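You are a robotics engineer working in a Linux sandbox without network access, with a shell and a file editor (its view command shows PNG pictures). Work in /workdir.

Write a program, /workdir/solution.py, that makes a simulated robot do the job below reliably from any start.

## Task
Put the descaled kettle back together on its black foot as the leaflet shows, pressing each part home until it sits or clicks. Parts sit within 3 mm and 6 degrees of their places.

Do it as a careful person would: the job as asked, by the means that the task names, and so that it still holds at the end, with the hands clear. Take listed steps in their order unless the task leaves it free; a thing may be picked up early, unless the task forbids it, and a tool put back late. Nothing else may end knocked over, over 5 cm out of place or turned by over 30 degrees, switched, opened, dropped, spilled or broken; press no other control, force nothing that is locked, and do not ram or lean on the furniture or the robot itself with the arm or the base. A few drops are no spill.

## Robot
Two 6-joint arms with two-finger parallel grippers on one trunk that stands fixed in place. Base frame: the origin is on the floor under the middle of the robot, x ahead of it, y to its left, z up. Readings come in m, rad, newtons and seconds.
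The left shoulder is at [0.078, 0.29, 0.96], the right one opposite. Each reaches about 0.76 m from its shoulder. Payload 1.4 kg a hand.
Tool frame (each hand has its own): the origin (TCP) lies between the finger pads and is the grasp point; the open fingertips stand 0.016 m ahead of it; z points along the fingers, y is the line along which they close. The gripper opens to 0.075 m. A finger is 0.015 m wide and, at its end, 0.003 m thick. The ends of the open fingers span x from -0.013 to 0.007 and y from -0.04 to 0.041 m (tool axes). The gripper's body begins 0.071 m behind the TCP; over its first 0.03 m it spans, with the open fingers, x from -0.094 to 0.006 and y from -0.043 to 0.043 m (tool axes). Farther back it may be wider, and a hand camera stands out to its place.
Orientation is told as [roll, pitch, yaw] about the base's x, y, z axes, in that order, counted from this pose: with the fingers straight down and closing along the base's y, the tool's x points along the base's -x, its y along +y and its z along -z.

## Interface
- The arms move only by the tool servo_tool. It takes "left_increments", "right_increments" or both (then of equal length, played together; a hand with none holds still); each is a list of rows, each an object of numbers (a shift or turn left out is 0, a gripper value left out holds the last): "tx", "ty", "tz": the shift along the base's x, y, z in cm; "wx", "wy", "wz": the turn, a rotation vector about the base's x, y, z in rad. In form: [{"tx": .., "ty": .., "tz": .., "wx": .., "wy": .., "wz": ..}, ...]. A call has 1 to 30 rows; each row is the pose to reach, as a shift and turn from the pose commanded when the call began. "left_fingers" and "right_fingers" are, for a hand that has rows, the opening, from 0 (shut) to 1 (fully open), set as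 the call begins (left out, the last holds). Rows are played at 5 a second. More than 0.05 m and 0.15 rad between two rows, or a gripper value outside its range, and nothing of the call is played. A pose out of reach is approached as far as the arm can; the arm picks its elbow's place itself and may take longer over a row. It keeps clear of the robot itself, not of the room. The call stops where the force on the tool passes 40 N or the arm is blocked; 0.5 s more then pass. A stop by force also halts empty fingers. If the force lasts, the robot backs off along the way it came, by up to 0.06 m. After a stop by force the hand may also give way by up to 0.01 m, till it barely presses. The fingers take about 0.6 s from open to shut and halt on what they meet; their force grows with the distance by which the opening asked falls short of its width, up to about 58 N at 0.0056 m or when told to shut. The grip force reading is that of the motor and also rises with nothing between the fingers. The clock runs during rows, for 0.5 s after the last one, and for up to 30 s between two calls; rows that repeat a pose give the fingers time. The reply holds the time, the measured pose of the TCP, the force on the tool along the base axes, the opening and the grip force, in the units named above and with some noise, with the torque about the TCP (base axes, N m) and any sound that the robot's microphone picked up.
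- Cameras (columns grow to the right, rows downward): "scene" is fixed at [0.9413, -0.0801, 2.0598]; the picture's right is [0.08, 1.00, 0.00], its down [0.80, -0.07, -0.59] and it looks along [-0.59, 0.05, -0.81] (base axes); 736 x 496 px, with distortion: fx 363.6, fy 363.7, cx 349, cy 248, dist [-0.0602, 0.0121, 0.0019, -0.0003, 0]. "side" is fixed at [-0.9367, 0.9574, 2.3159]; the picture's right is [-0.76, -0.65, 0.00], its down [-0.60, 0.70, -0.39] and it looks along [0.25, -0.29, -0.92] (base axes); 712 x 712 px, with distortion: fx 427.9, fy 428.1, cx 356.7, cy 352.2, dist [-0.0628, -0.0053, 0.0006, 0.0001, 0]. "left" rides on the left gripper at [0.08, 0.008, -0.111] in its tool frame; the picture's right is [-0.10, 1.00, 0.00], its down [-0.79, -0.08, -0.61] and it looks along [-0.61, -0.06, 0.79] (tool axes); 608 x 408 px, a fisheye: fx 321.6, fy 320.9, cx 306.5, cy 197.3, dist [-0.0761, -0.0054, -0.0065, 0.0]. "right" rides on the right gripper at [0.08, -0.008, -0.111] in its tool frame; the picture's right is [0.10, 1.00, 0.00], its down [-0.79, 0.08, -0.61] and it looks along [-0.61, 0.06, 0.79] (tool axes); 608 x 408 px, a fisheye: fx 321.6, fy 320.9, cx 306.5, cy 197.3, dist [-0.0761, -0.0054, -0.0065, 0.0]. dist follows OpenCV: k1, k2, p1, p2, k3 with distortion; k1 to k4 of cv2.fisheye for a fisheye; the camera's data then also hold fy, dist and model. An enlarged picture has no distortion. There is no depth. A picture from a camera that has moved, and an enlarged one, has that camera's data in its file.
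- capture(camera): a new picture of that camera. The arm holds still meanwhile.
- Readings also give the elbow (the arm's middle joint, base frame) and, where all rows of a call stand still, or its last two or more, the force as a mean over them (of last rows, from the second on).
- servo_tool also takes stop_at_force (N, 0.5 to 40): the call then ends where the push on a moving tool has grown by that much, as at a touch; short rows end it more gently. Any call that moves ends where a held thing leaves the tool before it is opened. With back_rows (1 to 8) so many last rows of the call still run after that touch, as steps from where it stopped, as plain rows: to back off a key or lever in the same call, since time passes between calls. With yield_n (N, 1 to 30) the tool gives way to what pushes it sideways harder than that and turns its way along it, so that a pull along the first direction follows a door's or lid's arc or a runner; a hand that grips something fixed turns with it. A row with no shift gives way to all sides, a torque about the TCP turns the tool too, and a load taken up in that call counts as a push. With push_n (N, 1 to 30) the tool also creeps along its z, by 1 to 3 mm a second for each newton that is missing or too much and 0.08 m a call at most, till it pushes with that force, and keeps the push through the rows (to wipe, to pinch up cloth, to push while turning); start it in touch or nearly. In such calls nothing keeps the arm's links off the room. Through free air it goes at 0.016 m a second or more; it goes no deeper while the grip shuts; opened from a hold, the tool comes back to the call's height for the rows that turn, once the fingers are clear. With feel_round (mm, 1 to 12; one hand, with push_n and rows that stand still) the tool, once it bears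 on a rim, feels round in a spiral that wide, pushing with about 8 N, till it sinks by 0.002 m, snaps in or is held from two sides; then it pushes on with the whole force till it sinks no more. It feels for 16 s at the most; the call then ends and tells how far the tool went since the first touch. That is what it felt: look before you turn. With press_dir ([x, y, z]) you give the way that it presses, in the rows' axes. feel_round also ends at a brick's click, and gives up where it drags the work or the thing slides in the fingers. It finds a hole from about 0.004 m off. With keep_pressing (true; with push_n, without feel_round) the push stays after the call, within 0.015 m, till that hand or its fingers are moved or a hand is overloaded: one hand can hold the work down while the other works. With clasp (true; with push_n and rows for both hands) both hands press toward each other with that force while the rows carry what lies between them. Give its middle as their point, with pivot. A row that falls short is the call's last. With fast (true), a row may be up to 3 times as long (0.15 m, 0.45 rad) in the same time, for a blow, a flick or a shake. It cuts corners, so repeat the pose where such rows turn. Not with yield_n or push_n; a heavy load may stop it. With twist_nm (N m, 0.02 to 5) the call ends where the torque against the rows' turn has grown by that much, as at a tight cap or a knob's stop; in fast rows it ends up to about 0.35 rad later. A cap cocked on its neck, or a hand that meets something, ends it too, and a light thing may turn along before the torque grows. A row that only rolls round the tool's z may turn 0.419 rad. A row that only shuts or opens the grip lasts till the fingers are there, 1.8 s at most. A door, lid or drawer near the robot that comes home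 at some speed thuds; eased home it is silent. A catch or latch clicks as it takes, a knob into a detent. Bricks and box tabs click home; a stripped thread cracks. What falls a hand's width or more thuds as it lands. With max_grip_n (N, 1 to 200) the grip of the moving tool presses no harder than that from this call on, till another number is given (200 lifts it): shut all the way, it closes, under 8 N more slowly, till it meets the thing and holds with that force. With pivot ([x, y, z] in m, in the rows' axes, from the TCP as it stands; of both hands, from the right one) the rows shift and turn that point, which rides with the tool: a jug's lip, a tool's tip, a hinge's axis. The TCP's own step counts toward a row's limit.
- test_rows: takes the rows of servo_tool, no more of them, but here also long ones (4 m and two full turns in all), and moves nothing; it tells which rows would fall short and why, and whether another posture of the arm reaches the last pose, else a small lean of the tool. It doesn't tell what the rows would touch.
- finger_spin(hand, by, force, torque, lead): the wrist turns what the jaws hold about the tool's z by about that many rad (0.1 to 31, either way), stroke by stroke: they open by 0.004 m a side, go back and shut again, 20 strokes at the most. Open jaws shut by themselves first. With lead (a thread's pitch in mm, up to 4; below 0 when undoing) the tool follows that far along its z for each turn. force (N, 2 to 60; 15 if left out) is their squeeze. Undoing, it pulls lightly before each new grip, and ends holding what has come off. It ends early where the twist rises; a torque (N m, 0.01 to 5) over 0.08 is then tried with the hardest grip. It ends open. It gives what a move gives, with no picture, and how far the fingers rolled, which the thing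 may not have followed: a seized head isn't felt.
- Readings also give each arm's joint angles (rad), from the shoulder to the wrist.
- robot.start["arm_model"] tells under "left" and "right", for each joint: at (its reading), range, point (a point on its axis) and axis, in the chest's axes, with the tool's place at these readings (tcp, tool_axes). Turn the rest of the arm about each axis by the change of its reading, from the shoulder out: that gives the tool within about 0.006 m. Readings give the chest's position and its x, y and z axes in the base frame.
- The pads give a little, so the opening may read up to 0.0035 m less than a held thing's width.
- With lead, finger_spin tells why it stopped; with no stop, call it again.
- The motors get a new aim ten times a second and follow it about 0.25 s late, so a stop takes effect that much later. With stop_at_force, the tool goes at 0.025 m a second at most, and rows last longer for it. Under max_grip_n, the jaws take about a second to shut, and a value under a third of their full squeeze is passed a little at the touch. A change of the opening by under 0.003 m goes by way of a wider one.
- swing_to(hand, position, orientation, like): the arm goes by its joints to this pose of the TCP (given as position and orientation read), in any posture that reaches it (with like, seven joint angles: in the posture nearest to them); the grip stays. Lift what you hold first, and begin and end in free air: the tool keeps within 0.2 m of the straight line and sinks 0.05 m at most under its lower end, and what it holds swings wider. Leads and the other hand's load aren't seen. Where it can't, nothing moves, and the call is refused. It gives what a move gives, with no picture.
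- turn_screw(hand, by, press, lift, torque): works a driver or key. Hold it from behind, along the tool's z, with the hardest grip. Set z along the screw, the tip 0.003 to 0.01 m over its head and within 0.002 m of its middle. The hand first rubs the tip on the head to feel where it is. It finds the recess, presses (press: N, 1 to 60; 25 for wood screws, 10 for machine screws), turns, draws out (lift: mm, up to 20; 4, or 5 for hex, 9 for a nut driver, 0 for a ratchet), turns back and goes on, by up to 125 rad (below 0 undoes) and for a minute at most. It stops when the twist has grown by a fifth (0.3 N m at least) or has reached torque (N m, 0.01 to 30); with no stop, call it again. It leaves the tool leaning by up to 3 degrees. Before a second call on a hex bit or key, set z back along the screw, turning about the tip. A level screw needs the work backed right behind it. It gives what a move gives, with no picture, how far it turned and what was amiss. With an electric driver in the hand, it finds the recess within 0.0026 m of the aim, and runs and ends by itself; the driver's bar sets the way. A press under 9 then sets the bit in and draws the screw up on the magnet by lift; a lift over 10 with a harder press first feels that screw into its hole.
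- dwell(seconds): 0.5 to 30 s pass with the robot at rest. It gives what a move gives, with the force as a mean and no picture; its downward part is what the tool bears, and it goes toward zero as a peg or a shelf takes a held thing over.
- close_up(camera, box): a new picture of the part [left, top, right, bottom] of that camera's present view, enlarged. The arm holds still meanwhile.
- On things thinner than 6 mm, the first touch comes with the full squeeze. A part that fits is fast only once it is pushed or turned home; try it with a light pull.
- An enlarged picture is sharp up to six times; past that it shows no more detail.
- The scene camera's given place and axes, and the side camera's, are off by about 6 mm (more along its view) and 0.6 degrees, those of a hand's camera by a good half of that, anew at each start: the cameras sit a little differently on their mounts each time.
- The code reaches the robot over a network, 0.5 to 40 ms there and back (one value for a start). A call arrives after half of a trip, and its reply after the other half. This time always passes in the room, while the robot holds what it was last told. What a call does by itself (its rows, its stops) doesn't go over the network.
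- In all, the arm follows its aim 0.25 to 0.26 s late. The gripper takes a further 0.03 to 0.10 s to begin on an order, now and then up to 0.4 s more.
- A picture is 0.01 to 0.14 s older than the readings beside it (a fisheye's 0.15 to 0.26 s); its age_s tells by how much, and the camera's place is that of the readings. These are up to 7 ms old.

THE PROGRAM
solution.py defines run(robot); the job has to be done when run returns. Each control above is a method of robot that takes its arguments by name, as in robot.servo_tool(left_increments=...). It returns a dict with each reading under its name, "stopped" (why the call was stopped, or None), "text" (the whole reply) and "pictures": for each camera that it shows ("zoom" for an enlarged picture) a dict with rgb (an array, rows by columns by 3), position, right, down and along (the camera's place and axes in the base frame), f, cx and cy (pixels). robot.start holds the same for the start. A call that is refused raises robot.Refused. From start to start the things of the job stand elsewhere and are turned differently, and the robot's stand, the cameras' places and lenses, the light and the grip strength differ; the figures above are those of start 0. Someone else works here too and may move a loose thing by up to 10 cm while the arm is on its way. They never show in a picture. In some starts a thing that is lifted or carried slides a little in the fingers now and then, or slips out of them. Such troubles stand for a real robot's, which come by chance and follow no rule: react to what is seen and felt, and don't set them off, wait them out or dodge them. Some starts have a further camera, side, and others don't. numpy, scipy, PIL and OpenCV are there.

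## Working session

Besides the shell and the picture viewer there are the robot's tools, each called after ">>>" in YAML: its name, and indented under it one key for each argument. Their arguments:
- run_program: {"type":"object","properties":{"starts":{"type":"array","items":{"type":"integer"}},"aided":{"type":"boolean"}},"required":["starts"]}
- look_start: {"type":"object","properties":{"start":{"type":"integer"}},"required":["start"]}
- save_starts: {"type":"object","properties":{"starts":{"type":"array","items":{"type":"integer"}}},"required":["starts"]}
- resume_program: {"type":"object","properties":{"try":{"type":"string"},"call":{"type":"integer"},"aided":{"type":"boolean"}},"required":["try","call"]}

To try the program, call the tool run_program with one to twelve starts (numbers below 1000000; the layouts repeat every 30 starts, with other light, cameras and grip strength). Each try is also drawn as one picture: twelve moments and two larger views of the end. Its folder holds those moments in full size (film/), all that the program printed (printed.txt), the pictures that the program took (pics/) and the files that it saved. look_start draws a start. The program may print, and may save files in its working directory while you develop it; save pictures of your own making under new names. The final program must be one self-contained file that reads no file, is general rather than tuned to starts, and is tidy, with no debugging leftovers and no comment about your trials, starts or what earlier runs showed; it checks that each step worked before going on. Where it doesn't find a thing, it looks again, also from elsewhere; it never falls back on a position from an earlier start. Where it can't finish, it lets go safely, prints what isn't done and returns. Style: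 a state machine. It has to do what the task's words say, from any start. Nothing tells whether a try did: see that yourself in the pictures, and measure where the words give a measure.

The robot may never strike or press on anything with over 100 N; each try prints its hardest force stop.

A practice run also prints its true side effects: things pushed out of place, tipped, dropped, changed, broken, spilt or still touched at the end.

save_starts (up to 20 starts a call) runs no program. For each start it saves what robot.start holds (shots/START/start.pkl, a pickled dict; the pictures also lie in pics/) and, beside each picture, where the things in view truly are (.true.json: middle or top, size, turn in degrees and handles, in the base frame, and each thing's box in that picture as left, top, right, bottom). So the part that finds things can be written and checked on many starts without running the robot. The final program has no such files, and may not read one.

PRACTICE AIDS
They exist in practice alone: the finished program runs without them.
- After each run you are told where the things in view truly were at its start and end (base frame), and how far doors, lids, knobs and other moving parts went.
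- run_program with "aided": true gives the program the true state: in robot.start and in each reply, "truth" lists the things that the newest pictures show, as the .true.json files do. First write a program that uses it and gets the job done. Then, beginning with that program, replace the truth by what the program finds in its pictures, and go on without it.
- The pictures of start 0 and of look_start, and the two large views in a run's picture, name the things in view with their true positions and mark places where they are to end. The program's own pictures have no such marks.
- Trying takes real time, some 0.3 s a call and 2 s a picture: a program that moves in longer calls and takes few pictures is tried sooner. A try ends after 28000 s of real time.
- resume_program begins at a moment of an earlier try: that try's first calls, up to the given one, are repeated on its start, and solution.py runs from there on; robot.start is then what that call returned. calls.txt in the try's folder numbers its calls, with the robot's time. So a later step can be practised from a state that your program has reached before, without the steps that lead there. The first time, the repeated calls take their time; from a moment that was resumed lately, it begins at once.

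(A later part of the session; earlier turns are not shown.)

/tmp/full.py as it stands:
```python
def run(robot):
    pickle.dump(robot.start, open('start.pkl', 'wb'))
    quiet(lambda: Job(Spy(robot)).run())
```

```bash
cd /workdir && cat src/n_seek.py src/y_dev.py dev.py full.py mk.sh lg.sh
```

```text
# ------------------------------------------------------ looking for lost parts

class Search:
    """Looks for parts that are not where they were: close by, then over the whole table, then from many sides."""

    def __init__(self, survey):
        self.survey, self.bench = survey, survey.bench

    def _scan_from(self, arm, postures, lost=None):
        """A scan from the first of some postures that the arm can get to."""
        bench = self.bench
        room = Room(bench, arm)
        for q in postures:
            corners = room.clearance(q, ROUGH_HAND, 0.03) > 0.02 and route_to(bench, arm, q, WIDEST)
            if corners:
                arm.sweep(corners)
                arm.set_fingers(WIDEST)
                look = Look(bench, [arm])
                look.fit(bench.fixtures, [])
                if lost:
                    self._try_nearby(look, lost)
                return [Scan(bench, still(look.pictures[0], arm.hand))]
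        return []

    def _try_nearby(self, look, part):
        """See whether a lost part, with all that sits on it, has only been pushed along, or has come to sit in its place."""
        bench, before = self.bench, part.local
        group = sorted([each for each in bench.parts if part in each.line()], key=lambda each: -each.shape.radius)
        seats = [{part: (part.goal, doubt((1, 1, 4), 3))}] if part is bench.due and part.host in bench.known else []
        part.known, part.covariance = True, into(before, doubt((4, 4, 1), (2, 2, 8)))
        look.fit(group, [part], seats)
        look.consider(look.shoves(part, group[:2], 0.1))
        if not (part.seated or part.entered):
            look.consider(look.tumbles(part))
        part.known = look.verdict(group[0]) > Survey.SURE
        if not part.known:
            part.local = before

    def glance(self, part):
        """Scans, from up to two sides, of where a part was thought to be, by the nearer free hand."""
        bench, scans = self.bench, []
        place = np.r_[part.middle[:2], TABLE_TOP]
        arm = min(bench.arms, key=lambda arm: norm(place - arm.chain.points[0]) + 0.3 * norm(place - arm.tool.T[:3, 3]) + bool(arm.held))
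        park(bench, bench.other(arm))
        part.hang(None)
        part.known, poses = False, []
        for distance, elevation, azimuth in itertools.product((0.27, 0.33, 0.39), (65, 50, 78), np.arange(0, 360, 20) * DEG):
            eye = place - rot(EZ * azimuth) @ rot(EY * elevation * DEG) @ EX * distance
            poses.append(pose(rot(EZ * azimuth) @ rot(EY * (elevation - 62) * DEG) @ FINGERS_DOWN, eye) @ pose(None, -arm.camera.local[:3, 3]))
        joints, margins = arm.solve(np.array(poses))
        high_enough = np.array(poses)[:, 2, 3] > TABLE_TOP + self.tallest_lost + 0.04
        joints = joints[(margins > 0.1) & high_enough]
        for roll in (-0.8, 0.8):
            if not part.known:
                scans += self._scan_from(arm, sorted(joints, key=lambda q: abs(q[5] - roll) + 10 * arm.pose_at(q)[2, 3]), part)
        return scans

    @property
    def tallest_lost(self):
        lost = [part for part in self.bench.parts if part not in self.bench.known]
        return max([part.shape.skin[:, 2].max() + (part.T[2, 3] - TABLE_TOP) * part.seated for part in lost], default=0.0)

    def overview(self):
        """A scan from the fixed camera, which also shows what else has been moved."""
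        bench = self.bench
        for arm in bench.arms:
            park(bench, arm)
        picture = self.survey.overview()
        for part in [part for part in bench.known if not part.parent]:
            if colour_score(picture, part, bench.fixtures)[1] > 0.7 and verdict([picture], part, bench.fixtures) < 0.1:
                part.known = False
        return [Scan(bench, picture)]

    def check_table(self):
        """Make sure that the fixed camera still shows each loose part as it did before, where no arm hides it."""
        bench, picture = self.bench, self.survey.overview(0.5)
        picture.shade = SHADE
        centres, radii = map(np.concatenate, zip(*[arm.balls(arm.q, ROUGH_HAND) for arm in bench.arms]))
        for part in bench.lying:
            apart = np.linalg.norm(np.cross(centres - part.middle, unit(picture.eye - part.middle)), axis=1) - radii
            if not part.seated and apart.min() > part.shape.radius and colour_score(picture, part, bench.fixtures)[1] > 0.85:
                (place, before), now = part.last_sight, verdict([picture], part, bench.fixtures)
                part.last_sight = part.middle, now
                if now < 0.5 * (before if norm(place - part.middle) < 4 * MM else min(before, 0.5)) - 0.08:
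                    raise Lost(part)

    def check_heading(self, part):
        """Have the fixed camera tell which way a nearly round part faces, as a hand's view may miss what shows it."""
        if len(part.kind.twins) > 1:
            for arm in self.bench.arms:
                park(self.bench, arm)
            settle_twins([self.survey.overview(0.8)], part, self.bench.fixtures)

    def tours(self):
        scans = []
        for arm in [arm for arm in self.bench.arms if not arm.held]:
            for x, y, z, *angles in Survey.TOUR:
                lowest = max(z, TABLE_TOP + self.tallest_lost + 0.05)
                scans += self._scan_from(arm, [arm.posture(x, y, lowest + more, *angles) for more in (0, 0.04, 0.08)])
            park(self.bench, arm)
        return scans

    def _find_kettle(self, scans):
        """Look for the foot with all that sits on it."""
        bench, foot, pictures = self.bench, self.bench.foot, [scan.picture for scan in scans]
        group = [part for part in bench.parts if foot in part.line()]
        mark = max(group, key=lambda part: part.shape.radius)
        raised, best = inv(foot.T) @ mark.T, (Survey.LIKELY, foot.local, False)
        for _, T in [found for scan in scans for found in scan.find(mark.kind, [shifted(mark.kind.rests[0], EZ * raised[2, 3])], 4)]:
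            T = T @ inv(raised)
            foot.local, foot.covariance = upright(*T[:2, 3], bench.ground(T[:3, 3]), heading(T)), doubt((8, 8, 1), (1, 1, 8))
            fit(pictures, group, bench.fixtures + group, [foot], (8, 5, 3, 2, 1))
            best = max(best, (verdict(pictures, mark, bench.fixtures + group), foot.local, True), key=lambda result: result[0])
        _, foot.local, foot.known = best

    def _gather(self, scans, needed):
        if scans and not self.bench.foot.known and self.bench.foot.seated:
            self._find_kettle(scans)
        if scans and (self.bench.foot.known or not self.bench.foot.seated):
            self.survey.gather(scans, needed, 4, every_rest=True)

    def run(self, part):
        """Look for a part, beginning where it was last thought to be, if anywhere."""
        scans = self.glance(part) if part.known else []
        if not part.known:
            self._gather(scans, Survey.SURE)
        if not part.known:
            scans += self.overview()
            self._gather(scans[-1:], Survey.LIKELY)
        if not part.known:
            scans = self.tours() + scans
            self._gather(scans, Survey.LIKELY)
        if not part.known:
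            raise Missing(f"the {part.name} is nowhere to be seen")
        if not part.parent:
            self.check_heading(part)


# ---- dev only
import resource, pickle, os, sys, time, glob, traceback
np.set_printoptions(precision=2, suppress=True, linewidth=200)
class Spy:
    def __init__(s, r, n=0): s.r = r; s.n = n; s.start = r.start; s.Refused = r.Refused; s.t = 0; s.truth = {}
    def __getattr__(s, k):
        def f(**kw):
            s.n += 1
            o = getattr(s.r, k)(**kw)
            s.t = o.get('time_s', s.t)
            if s.t > LIMIT[0]: raise TimeoutError
            for t in o.get('truth') or []: s.truth[t['name']] = t
            if k != 'servo_tool' and 'heard' in o['text']: print('   [%d] %s (%s)' % (s.n, re.findall('heard.*', o['text'])[0], k))
            if k == 'servo_tool':
                extra = [l for l in o['text'].split('\n') if not l.startswith(('left_', 'right_', 'time_s', 'chest', 'truth')) and 'allow a turn' not in l]
                extra = ' | '.join(extra)
                if extra not in SEEN or o['stopped'] or 'heard' in extra or 'reach' in extra: print('   [%d] %s' % (s.n, extra[:300]))
                SEEN.add(extra)
            return o
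        return f
SEEN = set(); LIMIT = [1e9]
def frames_of(b):
    F = {'rack': b.boards[0], 'board': b.boards[1]}
    F.update({p.name: p for p in b.parts})
    for a in b.arms: F.update({a.name + k: f for k, f in dict(flange=a.flange, tool=a.tool, camera=a.camera, f0=a.fingers[0], f1=a.fingers[1]).items()})
    return F
PLAIN = (int, float, bool, str, np.ndarray, np.floating, np.bool_, type(None), Counter)
def state_of(b):
    F = frames_of(b); N = {id(f): k for k, f in F.items()}
    S = {k: ({x: v for x, v in vars(f).items() if isinstance(v, PLAIN) and x not in ('seat', 'parent', 'shape', 'host')}, N.get(id(f.parent))) for k, f in F.items()}
    A = [({x: v for x, v in vars(a).items() if isinstance(v, PLAIN) and x != 'held'}, {k: v for k, v in a.reply.items() if k != 'pictures'}, a.held and a.held.name) for a in b.arms]
    for x, a in zip(A, b.arms): x[0]['_lag'] = vars(a.lag)
    return pickle.loads(pickle.dumps((S, A, dict(site=b.site, spurned={p.name: p.spurned for p in b.parts}))))
def restore(b, st):
    F = frames_of(b)
    for k, (v, par) in st[0].items(): vars(F[k]).update(v); F[k].parent = F.get(par)
    if len(st) > 2:
        b.site = st[2]['site']
        for p in b.parts: p.spurned = st[2]['spurned'][p.name]
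    for a, (v, r, h) in zip(b.arms, st[1]): vars(a).update(v); a.reply = r; a.held = F.get(h); vars(a.lag).update(v.get('_lag', {}))
def save(b, tag, **more):
    print('== %s  call %d  t %.0f cpu %.0f MB %d' % (tag, b.robot.n, b.robot.t, time.process_time(), resource.getrusage(0).ru_maxrss / 1024), flush=True)
    pickle.dump((state_of(b), more), open('state_%d.pkl' % b.robot.n, 'wb'))
def resume(robot, run, call):
    spy = Spy(robot, call); spy.start = pickle.load(open('/workdir/runs/%s/start.pkl' % run, 'rb'))
    pickle.dump(spy.start, open('start.pkl', 'wb'))
    b = Bench(spy); st, more = pickle.load(open('/workdir/runs/%s/state_%d.pkl' % (run, call), 'rb')); restore(b, st)
    return b, more
def fresh(robot):
    pickle.dump(robot.start, open('start.pkl', 'wb'))
    return Bench(Spy(robot))
_look = Look.__init__; _fit = Look.consider
def look_init(s, bench, arms, *a, **k):
    _look(s, bench, arms, *a, **k); s.n = bench.robot.n; s.names = [x.name for x in arms]; s.state0 = state_of(bench); dump(s, [])
def dump(s, bodies):
    pics = [(n, cv2.imencode('.jpg', p.levels[0], [1, 95, cv2.IMWRITE_JPEG_SAMPLING_FACTOR, cv2.IMWRITE_JPEG_SAMPLING_FACTOR_444])[1], vars(p.lens)) for n, p in zip(s.names, s.pictures)]
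    pickle.dump(dict(pics=pics, before=s.state0, after=state_of(s.bench), bodies=[getattr(b, 'name', 'rack') for b in bodies], truth=s.bench.robot.truth), open('look_%04d.pkl' % s.n, 'wb'))
def look_fit(s, *a, **k):
    bodies = s.bodies; p = bodies[0]; T0 = s.before.get(p, [p.local])[0]
    r = _fit(s, *a, **k); dump(s, bodies); sh, tu = gap(T0, p.local)
    text = '  look %d g%d/%d %s %s' % (s.n, np.argmax([x[0] for x in s.results]), len(s.results), ' '.join('%.2f' % s.verdict(b) for b in bodies[:4]), 'held' if p.parent is not None and p.parent.shape is None else 'free')
    text += ' d %s %s' % (f1(sh / MM), f1(tu / DEG))
    if len(bodies) > 1 and getattr(p, 'host', None) is bodies[1] and s.bench.rack not in bodies: text += ' MISS %s %s' % (f1(p.miss()[0] / MM), f1(p.miss()[1] / DEG))
    print(text, 'slop', ' '.join(f1(t.local[:3, 3] / MM) for t in s.tools), 'F', [x for x in s.bench.arms if x.name == s.names[0]][0].force[2], flush=True)
    return r
def f1(v): return '[' + ' '.join('%.1f' % x for x in v) + ']'
Look.__init__ = look_init; Look.consider = look_fit

def mv(m):
    if not m: return 'NONE'
    t=lambda s:s and '%.0f/%.0f'%(math.acos(np.clip(-s.tool[2,2],-1,1))/DEG,(s.opening-m.grasp.width)*500)
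    return '%s%.1f[%s %s] pinch %s pad %s'%(m.arm.name[0],m.cost,t(m.source),t(m.target),m.grasp.point/MM,carry(inv(m.grasp.tool),m.grasp.point)/MM)
_hinit = Handling.__init__
def hinit(h, b, p, m):
    print(p.name, mv(m), 'from', p.T[:3, 3], 'to', m.target.part[:3, 3], 'rise %.0f' % (m.target.rise / MM), 'call', b.robot.n, flush=True); _hinit(h, b, p, m)
Handling.__init__ = hinit
VERBOSE = [0]
_follow = Arm.follow
def follow(a, path, *x, **k):
    q0 = a.q; _follow(a, path, *x, **k); T = a.pose_at(path[-1])
    if VERBOSE[0]: print('    move', a.name[0], ''.join(str(j + 1) for j in range(6) if abs(path[-1][j] - q0[j]) > 1e-5).ljust(6), f1(gap(T, a.flange.T)[0] / MM), '%.1f' % (norm(gap(T, a.flange.T)[1]) / DEG), 'Fz', a.force[2], *(a.lag.values.T * 1e3).round(0).astype(int))
Arm.follow = follow
_sf = Arm.set_fingers
def sf(a, w, **k):
    _sf(a, w, **k)
    if w is None: print('  grip %.1f force %.0f' % (a.width / MM, a.reply[a.name + '_grasp_force']))
Arm.set_fingers = sf

_bear = Arm.bear
def bear(a, T, f, *x, **k):
    _bear(a, T, f, *x, **k); print('  bear %.0f: Fz %.1f short %s' % (abs(f[2]), a.force[2], f1(gap(T, a.tool.T)[0] / MM)))
Arm.bear = bear
_sway = Arm.sway
def sway(a, T, *x):
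    _sway(a, T, *x); print('  rub: Fz %.1f short %s' % (a.force[2], f1(gap(T, a.tool.T)[0] / MM)))
Arm.sway = sway

def _wrap_state(name):
    f = getattr(Job, name)
    def g(j):
        if name in ('choose', 'put_in', 'press', 'mend', 'recover', 'inspect'): save(j.bench, name.upper() + ' ' + (j.bench.due.name if j.bench.due else ''), scene=j.surveyor.scene.local)
        try: return f(j)
        except Setback as e:
            print('!!', j.bench.robot.n, e, '<', ' '.join(x.name for x in traceback.extract_tb(e.__traceback__)[1:]), flush=True); raise
    setattr(Job, name, g)
for _s in State:
    if _s is not State.END: _wrap_state(_s.name.lower())
_search = Survey.search
def search(sv, part, scans, *a):
    r = _search(sv, part, scans, *a)
    if sv.bench.site is not None or r[0] < .52: print('  search', part.name, len(scans), '%.2f' % r[0], r[1] is not None and (r[1][:3, 3], r[1][2, :3]), 'call', sv.bench.robot.n)
    return r
Survey.search = search
def job_from(robot, run, call):
    b, more = resume(robot, run, call); j = Job.__new__(Job); B = Bench.__new__; Bench_ = globals()['Bench']
    globals()['Bench'] = lambda r: b; j.__init__(b.robot); globals()['Bench'] = Bench_
    j.surveyor.scene.local = more['scene']; j.surveyed = True
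    return j
def quiet(f):
    out = sys.stdout; sys.stdout = open('log.txt', 'w', buffering=1)
    try: f()
    except TimeoutError: print('TIME')
    except Exception: print('!! CRASH', traceback.format_exc()[-700:])
    finally:
        sys.stdout = out; L = open('log.txt').read().split('\n')
        print('\n'.join([l[:150] for l in L if l.startswith('!!')][:14] + L[-2:]))

_verdict = verdict
def check_table(s, _f=Search.check_table):
    o = []
    def v(pics, p, sc): x = _verdict(pics, p, sc); o.append('%s %.0f/%.0f' % (p.kind.name[:4], 100 * x, 100 * p.last_sight[1])); return x
    globals()['verdict'] = v
    try: _f(s)
    finally: globals()['verdict'] = _verdict; print('  table', ' '.join(o))
Search.check_table = check_table
def start_number(robot):
    for f in glob.glob('/workdir/shots/*/start.pkl'):
        if np.allclose(pickle.load(open(f, 'rb'))['pictures']['scene']['position'], robot.start['pictures']['scene']['position'], atol=1e-3): return int(f.split('/')[-2])
def only(job, names):
    b = job.bench; keep = [p for p in b.parts if p.kind.name in names.split()]
    b.parts = keep + [p for p in b.parts if p not in keep]
    Bench.due = property(lambda s: next((p for p in keep if not p.seated), None))
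    job.inspected = True
import os
os.environ.setdefault('OPENBLAS_NUM_THREADS','1');os.environ.setdefault('OMP_NUM_THREADS','1')
import sys,pickle,time,glob,json
for f in sorted(glob.glob('/workdir/src/[a-w]_*.py')): exec(compile(open(f).read(),f,'exec'))
sys.path.insert(0,'/workdir')
from tools import tile,gam,truth,plot
np.set_printoptions(precision=2,suppress=True,linewidth=200)
NAMES={'kettle foot':'foot','control block':'block','heating plate':'plate','seal ring':'seal','limescale filter':'filter','steam pipe':'pipe','water gauge':'gauge','thermostat':'thermostat','steel jug':'jug','kettle handle':'handle','switch block':'switch','pilot lens':'lens','rocker cap':'cap','dished lid':'lid','lid knob':'knob'}
def draw(pic,bodies,screens=(),g=0.6,crop=True,size=480,flip=True):
    im=gam(pic.levels[0][:,:,::-1],g);bodies=[b for b in bodies if pic.faces(b)]
    P_,_,w=outline_of(pic,bodies,list(screens),3) if bodies else (np.zeros((0,3)),0,[]);u=pic.pixels(P_)
    lo,hi=(np.maximum(u.min(0)-20,0).astype(int),np.minimum(u.max(0)+20,pic.lens.size).astype(int)) if crop and len(u) else (np.zeros(2,int),pic.lens.size)
    im=im[lo[1]:hi[1],lo[0]:hi[0]];k=size/max(im.shape[:2]);im=cv2.resize(im,None,fx=k,fy=k,interpolation=cv2.INTER_CUBIC)
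    for (x,y),ww in zip((u-lo+.5)*k-.5,w):
        x,y=int(round(x)),int(round(y))
        if 0<=y<im.shape[0] and 0<=x<im.shape[1]: im[y,x]=(0,255,0) if ww==1 else (255,255,0)
    return np.ascontiguousarray(im[::-1,::-1]) if flip else im
def bench_of(s):
    class R: start=pickle.load(open(f'/workdir/shots/{s}/start.pkl','rb'))
    b=Bench(R);S=pickle.load(open(f'/workdir/runs/009_start{s}/state.pkl','rb'))
    for B,T in zip(b.boards,S['boards']): B.local=T
    for p in b.parts: p.local=S['parts'][p.name];p.known=True
    for a,e,m in zip(b.arms,S['errors'],S['mounts']): a.errors=e;a.camera.local=m;a.q=a.parked;a.flange.local=a.pose_at(a.q)
    return b
def mv(m):
    if not m: return 'NONE'
    t=lambda s:s and '%.0f/%.0f'%(math.acos(np.clip(-s.tool[2,2],-1,1))/DEG,(s.opening-m.grasp.width)*500)
    return '%s%.1f[%s %s]'%(m.arm.name[0],m.cost,t(m.source),t(m.target))
def dimfit(V,makers,groups,reaches=(2,1.5,1,.7,.5),fixed=(),sig=1.5,spacing=4):
    """V: dict of dims; makers: {key: fn()->Shape}; groups: list of dict(items=[(picture,body,screens)], free=[frames], priors); body.key names its maker."""
    names=[k for k in V if k not in fixed];x0=np.array([V[k] for k in names],float);K=len(names)
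    for g in groups: g.setdefault('priors',[f.local for f in g['free']])
    def assign(S):
        for g in groups:
            for _,b,scr in g['items']:
                for x in [b]+list(scr):
                    if getattr(x,'key',None) in S: x.shape=S[x.key]
    for reach in reaches:
        S={};DC={}
        for key,mk in makers.items():
            s0=S[key]=mk();ds=[]
            for k in names:
                for e in (1e-4,-1e-4):
                    V[k]+=e;s=mk();V[k]-=e
                    if len(s.core)==len(s0.core) and np.abs(s.core-s0.core).max()<1e-5: ds.append(((s.core-s0.core)/e,(s.rounding-s0.rounding)/e));break
                else: ds.append((0*s0.core,0*s0.rounding))
            DC[key]=np.array([d[0] for d in ds]),np.array([d[1] for d in ds])
        assign(S)
        for g in groups: g['m']=[m for m in (Match(p,b,sc,reach*MM,spacing) for p,b,sc in g['items'] if p.faces(b)) if m.count]
        for slack in (.6,.45,.3,.2,.15):
            H0=np.eye(K)/sig**2;g0=(np.array([V[k] for k in names])-x0)/sig**2;back=[]
            for g in groups:
                F=g['free'];n=K+6*len(F);H=np.zeros((n,n));r=np.zeros(n)
                H[K:,K:]=np.linalg.inv(linalg.block_diag(*[f.covariance for f in F]));r[K:]=H[K:,K:]@np.concatenate([offset(p,f.local) for p,f in zip(g['priors'],F)])
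                for m in g['m']:
                    pts,gr,res,w=m.pulls(slack);J=np.zeros((m.count,n));b=m.body;T=b.T
                    if getattr(b,'key',None) in DC:
                        out=b.shape.contour(carry(inv(T),m.picture.eye),m.index)[1];dc,dr=DC[b.key]
                        J[:,:K]=((dc[:,m.index]+dr[:,m.index,None]*out)*(gr@T[:3,:3])).sum(2).T
                    for j,f in enumerate(F):
                        sg=(f in b.line())-(f in m.picture.frame.line())
                        if sg: J[:,K+6*j:K+6*j+6]=sg*levers(f,pts,gr)
                    H+=(J.T*w)@J;r+=J.T@(w*res)
                Hi=np.linalg.inv(H[K:,K:]);H0+=H[:K,:K]-H[:K,K:]@Hi@H[K:,:K];g0+=r[:K]-H[:K,K:]@Hi@r[K:];back.append((Hi,H[K:,:K],r[K:]))
            st=-np.linalg.solve(H0,g0)
            for k,d in zip(names,st): V[k]+=float(d)
            for key,s in S.items(): s.core=s.core+np.tensordot(st,DC[key][0],1);s.rounding=s.rounding+st@DC[key][1]
            for g,(Hi,B,r) in zip(groups,back):
                d=-Hi@(r+B@st)
                for j,f in enumerate(g['free']): f.local=nudged(f.local,d[6*j:6*j+6])
    sd=np.sqrt(np.diag(np.linalg.inv(H0)))
    print(', '.join('%s=%.2f%s'%(k,V[k],'?' if s>.4 else '') for k,s in zip(names,sd)),'|',' '.join('%.0f'%(100*score([m for m in g['m'] if getattr(m.body,'key',None) in S])) for g in groups))
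    assign({k:mk() for k,mk in makers.items()})
_src=open('/workdir/src/y_dev.py').read();exec(_src[_src.index('def frames_of'):_src.index('def save')])
_K={};_mk=make_kinds
def make_kinds():
    if not _K: _K.update(_mk())
    return _K
def rundir(run): return '/workdir/runs/'+run
def bench_at(run,call=None,st=None):
    class R: start=pickle.load(open(rundir(run)+'/start.pkl','rb'))
    b=Bench(R);restore(b,st or pickle.load(open(rundir(run)+f'/state_{call}.pkl','rb'))[0]);b.P={p.name:p for p in b.parts};b.robot=None
    for a in b.arms: a.robot=None
    return b
def load_look(run,n,when='after'):
    D=pickle.load(open(rundir(run)+'/look_%04d.pkl'%n,'rb'));b=bench_at(run,st=D[when]);pics=[]
    for name,j,l in D['pics']:
        a=[a for a in b.arms if a.name==name][0];d=dict(rgb=cv2.imdecode(j,1),f=l['focal'][0],fy=l['focal'][1],cx=l['centre'][0],cy=l['centre'][1],model=l['model'],dist=l['dist'])
        pics.append(Picture(d,a.camera,a.white))
    b.truth=D['truth']
    return b,pics,[b.P.get(k,b.rack) for k in D['bodies']]
def show(run,ns,cols=4,size=450,when='after',crop=False,bare=False):
    ims=[]
    for n in ns:
        b,pics,bodies=load_look(run,n,when)
        for p in pics:
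            im=draw(p,[] if bare else bodies,b.screens,size=size,crop=crop);cv2.putText(im,str(n),(4,16),0,.5,(0,0,255),2);ims.append(im)
    cv2.imwrite('/tmp/a.png',tile(ims,min(cols,len(ims)),(size,size)))
def replay(run,n):
    b,pics,bodies=load_look(run,n,'before');arms=[]
    for p in pics:
        a=[a for a in b.arms if a.camera is p.frame][0];a.picture=lambda pts=None,p=p:p;arms.append(a)
    return b,arms,pics,bodies
def f1(v): return '['+' '.join('%.1f'%x for x in v)+']'
def why(room,q,riders,far=.05):
    centres, radii = room.arm.balls(q, riders)
    large = np.flatnonzero((radii > 0.012) | (np.arange(len(radii)) % 6 == 0))
    apart = np.linalg.norm(centres[..., large, None, :] - room.centres, axis=-1) - room.radii - radii[large, None]
    apart[..., large >= len(riders), room.movers:] = far
    i,j=np.unravel_index(apart.argmin(),apart.shape)
    slab = np.linalg.norm(np.maximum(centres[..., ::2] - np.multiply(STAND, MM), 0), axis=-1) - radii - 0.01
    return 'gap %.1f apart %.1f (own %d/%d other %d/%d) slab %.1f'%(room.gaps(centres,radii,far)/MM,apart.min()/MM,large[i],len(riders),j,room.movers,slab.min()/MM)
def overview_at(run,call):
    from PIL import Image
    more=pickle.load(open(rundir(run)+f'/state_{call}.pkl','rb'))[1];tiles=[]
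    for f in sorted(glob.glob(rundir(run)+'/pics/0[01]*_zoom.json')):
        d=json.load(open(f));d['rgb']=np.array(Image.open(f[:-4]+'png').convert('RGB'));tiles.append(d)
    pic=Picture(stitch(tiles),Frame(more['scene']),np.ones(3));pic.white=table_colour([pic]);return pic
def run(robot):
    pickle.dump(robot.start, open('start.pkl', 'wb')); LIMIT[0] = 2700
    quiet(lambda: Job(Spy(robot)).run())
cd /workdir; cat src/[a-w]_*.py src/y_dev.py ${1:-/tmp/e.py} > solution.py; python3 -m py_compile solution.py
# lg.sh RUN from to : log lines between two call numbers
python3 - "$@" <<'P'
import sys,re,glob
f=glob.glob('/workdir/runs/%s*/log.txt'%sys.argv[1]);f=[x for x in f if x.endswith(sys.argv[1]+'/log.txt')] or f
a,b=int(sys.argv[2]),int(sys.argv[3]);n=0
for l in open(f[0]):
    m=re.search(r'(?:look|call|!!) (\d+)',l)
    if m: n=int(m[1])
    if a<=n<=b and not l.startswith(('Setback','  table')): print(re.sub(r' slop.* F',' F',l.rstrip()).replace('-0.0','0').replace('0.0 ','0 ').replace(' 0.',' .').replace('-0.','-.').replace('[0.','[.')[:170])
P
```

```bash
cd /workdir && cat src/f_parts.py
```

```text
# ------------------------------------------------------------------- parts
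# Each part is drawn as it sits in the kettle: z up from its lowest point, x toward the handle.

def foot_shape():
    shape = Shape(2).lathe("black", [(0, 0), (57.5, 0), (57.5, 36.5), (54.7, 36.5), (54.7, 45), (54.2, 46.7), (53.1, 46.7),
                                     (52.4, 36.5), (48, 36.5), (48, 11)])
    shape.mark("any", spokes(np.arange(72) * math.pi / 36) * 47.9 + EZ * 11, EZ).lathe("any", [(48, 11), (0, 11)])
    for side in (-1, 1):
        shape.lathe("any", [(3, 11), (3, 22.5), (1.8, 24.5), (0, 24.5)], (0, side * 31))
        shape.hull("black", [(x, side * y, z) for x in (62, 90.8) for y, z in ((8.7, 36), (16, 36), (16, 50), (11.5, 50), (8.7, 45))])
    return shape.box("black", (48.5, 100.4), (-15.9, 15.9), (3.4, 36.5), 7.2).finish()


def block_shape():
    shape = Shape(1.2).box("grey", (-15, 15), (-39, 39), (0, 14))
    for side in (-1, 1):
        shape.bore(3.5, (0, side * 31, 14)).bore(8, (0, side * 14, 14))
        shape.bore(3.5, (0, side * 31, 0), -EZ).bore(8, (0, side * 14, 0), -EZ)
        shape.patch("brass", (side * 11.3, side * 13.8), (-20, 20), 14.3)
    return shape.finish()


def thermostat_shape():
    return Shape(0.8).rod("yellow", 9.5, 8, 18, bevels=(0, 1)).lathe("steel", [(0, 0), (6.5, 0), (7.5, 1.5), (7.5, 8)]).finish()


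def plate_shape():
    coil = spokes(np.arange(13) * math.pi / 6)[:, :2] * 3.5 + (29, 5.8)
    shape = Shape(2).rod("steel", 51.5, 0, 2.4).lathe("copper", coil, smooth=True)
    shape.step = 1.2
    return shape.lathe("steel", [(9, 2.4), (9, 25), (8, 26), (0, 26)]).finish()


def seal_shape():
    return Shape(1.6).lathe("red", [(46.5, 0), (51.5, 0), (51.5, 16.7), (50.7, 18), (46.5, 18), (46.5, 0)]).finish()


def jug_shape():
    def spout(points):
        x, y, z = points.T / MM
        bulge = np.exp(-(np.arctan2(y, -x) / 0.42) ** 2) * np.clip((z - 95) / 30, 0, 1) ** 2
        return points * (1 + np.outer((np.abs(np.hypot(x, y) - 56.5) < 2) * bulge * 4 / 57, (1, 1, 0)))

    shape = Shape(2).lathe("steel", [(55.5, 0), (57, 0), (57, 125), (55.5, 125), (55.5, 0)])
    shape.step = 1.4
    shape.box("black", (56, 105), (-8.1, 8.1), (0, 15), 3.2).bore(4.35, (95, 0, 15))
    shape.box("black", (56, 80), (-10, 10), (88, 103), 3).bore(4.35, (71, 0, 103))
    shape.rod("black", 10, 14, 44, (0, -70)).bore(7.9, (0, -70, 44))
    shape.rod("black", 9, 40, 70, (38, 0)).bore(6.85, (38, 0, 70))
    shape.box("black", (-49.3, -38.7), (-13.2, 13.2), (58, 62))
    for side in (-1, 1):
        shape.box("black", (-49.3, -38.7), (side * 13.2, side * 26), (58, 98))
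        shape.patch("hole", (-46.7, -41.3), (side * 13.2, side * 17.8), 98)
    return shape.finish(spout)


def pipe_shape():
    return Shape(1).rod("cream", 5.5, 0, 70, bevels=(1, 1)).bore(3.5, (0, 0, 70)).finish()


def filter_shape():
    shape = Shape(1).box("cream", (-2, 2), (-17, 17), (0, 50)).box("cream", (2, 18), (-2, 2), (38, 50))
    for side in (-1, 1):
        shape.mark("grey", [(side * 2, y, z) for y, z in ((-13, 5), (13, 5), (13, 35), (-13, 35))], side * EX)
    return shape.finish()


def gauge_shape():
    return Shape(1).rod("blue", 6.5, 0, 96, bevels=(1, 1)).finish()


def handle_shape():
    shape = Shape(1.4).box("black", (-9, 9), (-12, 12), (11.4, 101), 6).box("black", (-35, 11), (-14, 14), (99, 119), 5.3)
    for x, z in ((0, 0), (-24, 88)):
        shape.lathe("black", [(0, z), (3.1, z), (3.9, z + 1), (3.9, z + 11.4)], (x, 0))
    return shape.patch("hole", (-16.5, -3.5), (-5.5, 5.5), 119).finish()


def peg_corners(x, y, height):
    return [(a * (x - bevel), b * (y - bevel), z) for a in (-1, 1) for b in (-1, 1) for z, bevel in ((0, 1), (1, 0), (height, 0))]


def switch_shape():
    shape = Shape(0.9).box("slate", (-21, 21), (-12, 12), (9, 21), 3.1).hull("slate", peg_corners(6, 5, 9))
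    return shape.bore(3.4, (-13, 0, 21)).patch("hole", (4.5, 13.5), (-4.5, 4.5), 21).finish()


def cap_shape():
    return Shape(0.7).box("red", (-11, 11), (-9.5, 9.5), (8, 17), 2.5).hull("red", peg_corners(4, 4, 8)).finish()


def lens_shape():
    return Shape(0.6).lathe("orange", [(0, 0), (2.3, 0), (3, 1), (3, 8), (6, 8), (6, 16.3), (4, 19), (0, 19)]).finish()


def lid_shape():
    shape = Shape(2).lathe("black", [(0, 0), (53.1, 0), (54.7, 8), (59.5, 8), (59.5, 12), (49, 12), (49, 4), (11, 4)])
    shape.step = 1.2
    return shape.lathe("black", [(11, 4), (11, 16), (7, 16), (7, 28.8), (5.8, 30), (0, 30)]).finish()


def knob_shape():
    return Shape(1).rod("black", 15.8, 0, 21, bevels=(0, 1)).bore(7.5, (0, 0, 0), -EZ).finish()


# The parts come on two boards. One has holders: x, y, half length, half width and height.
BOARD = (160, 135, 8)
HOLDERS = {"cap": (-125, 95, 8.5, 8.5, 7), "lens": (-125, 25, 7.7, 7.7, 7), "near thermostat": (-125, -40, 12, 12, 7),
           "far thermostat": (-65, -40, 12, 12, 7), "switch": (-60, 25, 9.5, 10.5, 8), "filter": (-50, 100, 21.5, 6.5, 14),
           "pipe": (25, 100, 10, 10, 18), "gauge": (5, 40, 11, 11, 20), "handle": (110, 77, 16, 13.5, 36)}


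def board_shape(holders=()):
    length, width, top = BOARD
    shape = Shape(5).box("wood", (-length, length), (-width, width), (0, top))
    shape.step = 1.6
    for x, y, a, b, height in holders:
        shape.box("wood", (x - a, x + a), (y - b, y + b), (top, top + height))
        shape.patch("hole", (x - a + 4, x + a - 4), (y - b + 4, y + b - 4), top + height)
    return shape.finish()


Pinch = namedtuple("Pinch", "point axis width penalty", defaults=[0.0])
Grasp = namedtuple("Grasp", "tool point width penalty")


class Kind:
    """What is known of a sort of part.

    turns: how many turns about its z look alike; entry: mm from first touch to its seat;
    pinches: where it can be held; spots: where it can be pressed; drops: mm above its seat
    at which it may be let go to slide home; paint: the colour that gives it away; twins: turns
    (degrees) after which only details tell it from what it was; askew: the tilt (degrees) that it goes in with;
    catch: about what push (N) makes it click, if it does.
    """

    ROUND = 24
    PADS = (((0, 11), 0.5), ((-1, 7), 0.1), ((-2, 2), 0.0), ((-6, 7), 0.8), ((2.5, 12), 1.1), ((-3.5, 12), 1.0),
            ((0, 13.7), 1.6), ((4.2, 13.7), 2.4))

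    def __init__(self, shape, paint, turns, entry, pinches, spots, drops=(0, 2, 4), steepest=180, pads=PADS, usual=np.s_[:1],
                 weight=0.2, approach=0, reversible=False, twins=(), askew=1.2, catch=0):
        self.shape, self.paint, self.turns, self.entry, self.askew, self.catch = shape, paint, turns, entry * MM, askew, catch
        self.weight, self.centre, self.approach = weight, shape.skin.mean(0), max(approach, entry + 12) * MM
        self.spots, self.drops = np.array(spots, float) * MM, np.array(drops) * MM
        self.spins = np.array([upright(yaw=2 * math.pi * k / turns) for k in range(turns)])
        self.flips = [np.eye(4)] + [turned(np.eye(4), EX * math.pi, shape.middle)] * reversible
        self.twins = [turned(np.eye(4), np.multiply(twin, DEG), shape.middle * EZ) for twin in twins]
        self._take_grasps([grasp for pinch in pinches for grasp in self._grasps(pinch, steepest, pads)])
        self.tree, self.girth = cKDTree(shape.skin), np.median(np.ptp(shape.skin, axis=0)) / 2
        self.rests = self._rests()
        self.name, self.usual_rests = None, self.rests[usual]
        angles = [self._tipping_angle(rest) / DEG for rest in self.rests]
        self.steady_rests = [(rest, (20 / angle) ** 2) for rest, angle in zip(self.rests, angles)
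                             if angle > (8.5 if np.abs(rest[2, :3]).max() > 0.99 else 13.5)]

    def _grasps(self, pinch, steepest, pads):
        for side in (1, -1)[:1 if self.turns > 1 and not any(pinch.point[:2]) and not pinch.axis[2] else 2]:
            for lean in (np.add.outer((-180, -90, 0, 90), (10, 20, 27, 33, 38, 45, 52, 57, 63, 70, 80, 90))).ravel():
                y = side * pinch.axis
                z = rot(y * lean * DEG) @ (EX if pinch.axis[2] else -EZ)
                R = np.array([np.cross(y, z), y, z]).T
                for (across, ahead), penalty in pads if abs(lean) <= steepest else ():
                    point = np.multiply(pinch.point, MM)
                    yield Grasp(pose(R, point - R @ (across, 0, ahead) * MM), point, pinch.width * MM, pinch.penalty + penalty)

    def yaws(self, rest, step):
        """The headings, some degrees apart, in which a rest looks different."""
        return np.arange(0, 360 / (self.turns if abs(rest[2, 2]) > 0.99 else 1), step) * DEG

    def variants(self, T):
        """The poses that look like T; a round part's first one has its x level."""
        if self.turns == self.ROUND and abs(T[2, 2]) < 0.999:
            T = T @ upright(yaw=math.atan2(-T[2, 0], T[2, 1]))
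        return np.concatenate([T @ flip @ self.spins for flip in self.flips])

    def _take_grasps(self, grasps):
        self.grasps = grasps
        self.tools, _, self.widths, self.penalties = map(np.array, zip(*grasps))

    def with_holds(self, spurned, present):
        """The same kind, with the present grasp if there is one, and wary of grasps like some that have failed."""
        kind = copy.copy(self)
        kind._take_grasps(self.grasps + [present] * bool(present))
        unlike = np.linalg.norm((kind.tools - np.reshape(spurned, (-1, 1, 4, 4))) * (1, 1, 1, 150), axis=(2, 3))
        kind.wariness = 0.4 * np.exp(-unlike ** 2).sum(0)
        kind.penalties += kind.wariness
        return kind

    def tipping_into(self, rest):
        """Poses with a side of the part level, from which it tips into a rest by itself."""
        for side in (EX, EY, -EX, -EY) if self.turns < self.ROUND else [unit(rest[2, :3] * (1, 1, 0))]:
            if 0.8 < rest[2, :3] @ side < 0.95:
                T = turned(rest, swing(rest[:3, :3] @ side, EZ), carry(rest, self.centre))
                yield shifted(T, -EZ * carry(T, self.shape.skin)[:, 2].min())

    def _tipping_angle(self, rest):
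        points = carry(rest, np.vstack([self.shape.skin, self.shape.core])) - carry(rest, self.centre)
        depth = -points[:, 2].min()
        base = points[points[:, 2] < 0.6 * MM - depth] @ spokes(np.arange(16) * math.pi / 8).T
        return math.atan2(base.max(0).min(), depth)

    def _rests(self):
        """The ways it can lie on a level top at z = 0, standing first and then the steadiest."""
        shape = self.shape
        points = np.vstack([shape.skin, shape.core + shape.facing * shape.rounding[:, None]])
        planes = ConvexHull(points - self.centre).equations
        planes = planes[np.argsort(-planes[:, 3])]
        downs = []
        for down, height in zip(planes[:, :3], -planes[:, 3]):
            if all((self.spins[:, :3, :3] @ other @ down).max() < 0.95 for other in downs):
                if (planes[:, :3] @ down * height + planes[:, 3]).max() < 1e-6:
                    downs.append(down)
        rotations = [rot(swing(down, -EZ)) for down in sorted(downs, key=lambda down: down[2] > -0.99)]
        return [pose(R, -np.r_[(R @ shape.middle)[:2], (points @ R[2]).min()]) for R in rotations]


def make_kinds():
    def circle(radius, z):
        return spokes((np.arange(6) + 0.5) * math.pi / 3) * radius + EZ * z

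    round_, headings = Kind.ROUND, np.outer(range(12, 350, 6), EZ)
    deep, firm = [((-6, 2), 0.0)], [((-2, 2), 0.0), ((-1, 6), 0.0), ((-1, 8), 0.2), ((0, 9.5), 0.7), ((-5, 8), 0.8), ((0, 11), 1.6)]
    kinds = {
        "foot": Kind(foot_shape(), "black", 1, 0,
                     [Pinch(out * 52.7 + EZ * 31, out, 9.5) for out in spokes(np.arange(45, 330, 15) * DEG)],
                     [], steepest=50, pads=(((-1, 9), 0.0),), weight=1.2, twins=headings),
        "block": Kind(block_shape(), "grey", 2, 14,
                      [Pinch((0, y, z), EX, 30, y / 24) for y in (0, 12, 24) for z in (10, 4)] + [Pinch((5, 0, 7), EZ, 14, 1)],
                      [(0, 0, 14)], twins=[180 * EX]),
        "thermostat": Kind(thermostat_shape(), "yellow", round_, 8,
                           [Pinch((0, 0, 15.5), EX, 19), Pinch((0, 0, 12.5), EX, 19, 0.3), Pinch((0, 0, 4), EX, 15, 0.5)],
                           [(0, 0, 18)], catch=7),
        "plate": Kind(plate_shape(), "copper", round_, 10, [Pinch((0, 0, 18), EX, 18)], [(0, 0, 26)], steepest=60, weight=1.2),
        "seal": Kind(seal_shape(), "red", round_, 7, [Pinch((49, 0, 14), EX, 5)], circle(49, 18), steepest=50),
        "jug": Kind(jug_shape(), "steel", 1, 11,
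                    [Pinch(out * 56.2 + EZ * 116, out, 4) for out in spokes(np.r_[45:136:15, -135:-44:15] * DEG)],
                    circle(56.2, 125), steepest=50, pads=deep, weight=2, approach=31, twins=headings, askew=0.8, catch=8),
        "pipe": Kind(pipe_shape(), "cream", round_, 26,
                     [Pinch((0, 0, 65), EX, 11), Pinch((0, 0, 50), EX, 11, 0.5), Pinch((0, 0, 35), EX, 11, 0.5)],
                     [(0, 0, 70)], drops=(0, 8, 15), approach=91, reversible=True),
        "filter": Kind(filter_shape(), "cream", 1, 36,
                       [Pinch((0, 0, 45), EY, 34), Pinch((0, 0, 25), EY, 34, 0.5), Pinch((11, 0, 45), EY, 4, 0.5),
                        Pinch((0, 10, 25), EZ, 50, 1), Pinch((0, -10, 25), EZ, 50, 1),
                        Pinch((0, 12, 15), EX, 4, 1), Pinch((0, -12, 15), EX, 4, 1)], [(3, 0, 50)], drops=(0, 12, 22),
                       usual=np.s_[2:5], approach=73),
        "gauge": Kind(gauge_shape(), "blue", round_, 26,
                      [Pinch((0, 0, 88), EX, 13), Pinch((0, 0, 70), EX, 13, 0.5), Pinch((0, 0, 50), EX, 13, 0.5)],
                      [(0, 0, 96)], reversible=True),
        "handle": Kind(handle_shape(), "black", 1, 11,
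                       [Pinch((0, 0, z), axis, width, 0.3) for z in (35, 55, 75) for axis, width in ((EX, 18), (EY, 24))]
                       + [Pinch((-12, 0, 110), EY, 28), Pinch((-12, 0, 110), EX, 46, 0.3)], [(-22, 0, 119)],
                       pads=firm, usual=np.s_[:2], weight=0.6, askew=0.5, catch=4),
        "switch": Kind(switch_shape(), "slate", 1, 9,
                       [Pinch((0, 0, 16.5), EY, 24), Pinch((0, 0, 16.5), EX, 42, 0.4), Pinch((0, 0, 12), EY, 24, 0.3),
                        Pinch((0, 0, 12), EX, 42, 0.5), Pinch((0, 0, 4), EX, 12, 0.5), Pinch((0, 0, 4), EY, 10, 0.5)],
                       [(-2, 0, 21)], twins=[180 * EZ], catch=4),
        "cap": Kind(cap_shape(), "red", 2, 8,
                    [Pinch((0, 0, 14.3), EY, 19), Pinch((0, 0, 14.3), EX, 22), Pinch((0, 0, 10), EY, 19, 0.3),
                     Pinch((0, 0, 10), EX, 22, 0.3), Pinch((0, 0, 2), EY, 8, 0.5), Pinch((0, 0, 2), EX, 8, 0.5)],
                    [(0, 0, 17)], twins=[90 * EZ], catch=7),
        "lens": Kind(lens_shape(), "orange", round_, 8, [Pinch((0, 0, 14.3), EX, 12), Pinch((0, 0, 10), EX, 12, 0.3)],
                     [(0, 0, 19)], catch=4),
        "lid": Kind(lid_shape(), "black", round_, 8, [Pinch((0, 0, 25), EX, 14), Pinch((0, 0, 11), EX, 22, 0.3)],
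                    circle(35, 4), steepest=60, weight=0.6, catch=8),
        "knob": Kind(knob_shape(), "black", round_, 14, [Pinch((0, 0, 13), EX, 32), Pinch((0, 0, 6), EX, 32, 0.3)],
                     [(0, 0, 21)], twins=[180 * EX], catch=5),
    }
    for name, kind in kinds.items():
        kind.name = name
    return kinds


# The leaflet's steps: part, its kind, the part that it sits on, and where on that one (mm).
LEAFLET = [
    ("foot", "foot", None, None),
    ("control block", "block", "foot", (0, 0, 11.7)),
    ("first thermostat", "thermostat", "control block", (0, 14, 6)),
    ("second thermostat", "thermostat", "control block", (0, -14, 6)),
    ("heating plate", "plate", "foot", (0, 0, 37)),
    ("seal ring", "seal", "foot", (0, 0, 39.8)),
    ("jug", "jug", "foot", (0, 0, 36.6)),
    ("steam pipe", "pipe", "jug", (38, 0, 44)),
    ("limescale filter", "filter", "jug", (-44, 0, 62)),
    ("water gauge", "gauge", "jug", (0, -70, 18)),
    ("handle", "handle", "jug", (95, 0, 4)),
    ("switch block", "switch", "handle", (-10, 0, 110)),
    ("rocker cap", "cap", "switch block", (9, 0, 13)),
    ("pilot lens", "lens", "switch block", (-13, 0, 13)),
    ("lid", "lid", "jug", (0, 0, 117.2)),
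    ("knob", "knob", "lid", (0, 0, 16)),
]

# Cross-sections of a finger in the tool frame: z, its back (x), and its inner and outer face (y from the jaw).
FINGER = np.array([(16, -6.4, 0, 3), (-11.4, -30.4, 0.4, 7.8), (-48.6, -63.8, 2.1, 23.3)])
FINGER_FRONT = 6


def finger_shape(side):
    sections = [[(x, side * y, min(z, 15.4)) for x in (FINGER_FRONT - 0.6, back + 0.6) for y in (inner + 0.6, outer - 0.6)]
                for z, back, inner, outer in FINGER]
    shape = Shape(1.2).hull("black", sections[0] + sections[1], 0.6).hull("black", sections[1] + sections[2], 0.6)
    shape.step = 6
    shape.box("black", (-90, FINGER_FRONT), (side * 2.1, side * 24), (-68, -50))
    return shape.keep_edges(lambda p, t: (p[:, 2] > 15) | ((np.abs(t[:, 2]) > 0.3) & (p[:, 2] > -48) & (p[:, 0] > -45))).finish()


def palm_shape():
    shape = Shape(4).box("black", (-88, -1), (-43, 43), (-86, -68)).rod("black", 28.5, -230, -86, (-44, 0))
    shape.box("black", (-90, -75), (-43, 43), (-68, -50))
    return shape.keep_edges(lambda p, t: (np.abs(t[:, 2]) > 0.3) & (np.abs(p[:, 2] + 128) < 13)).finish()
```

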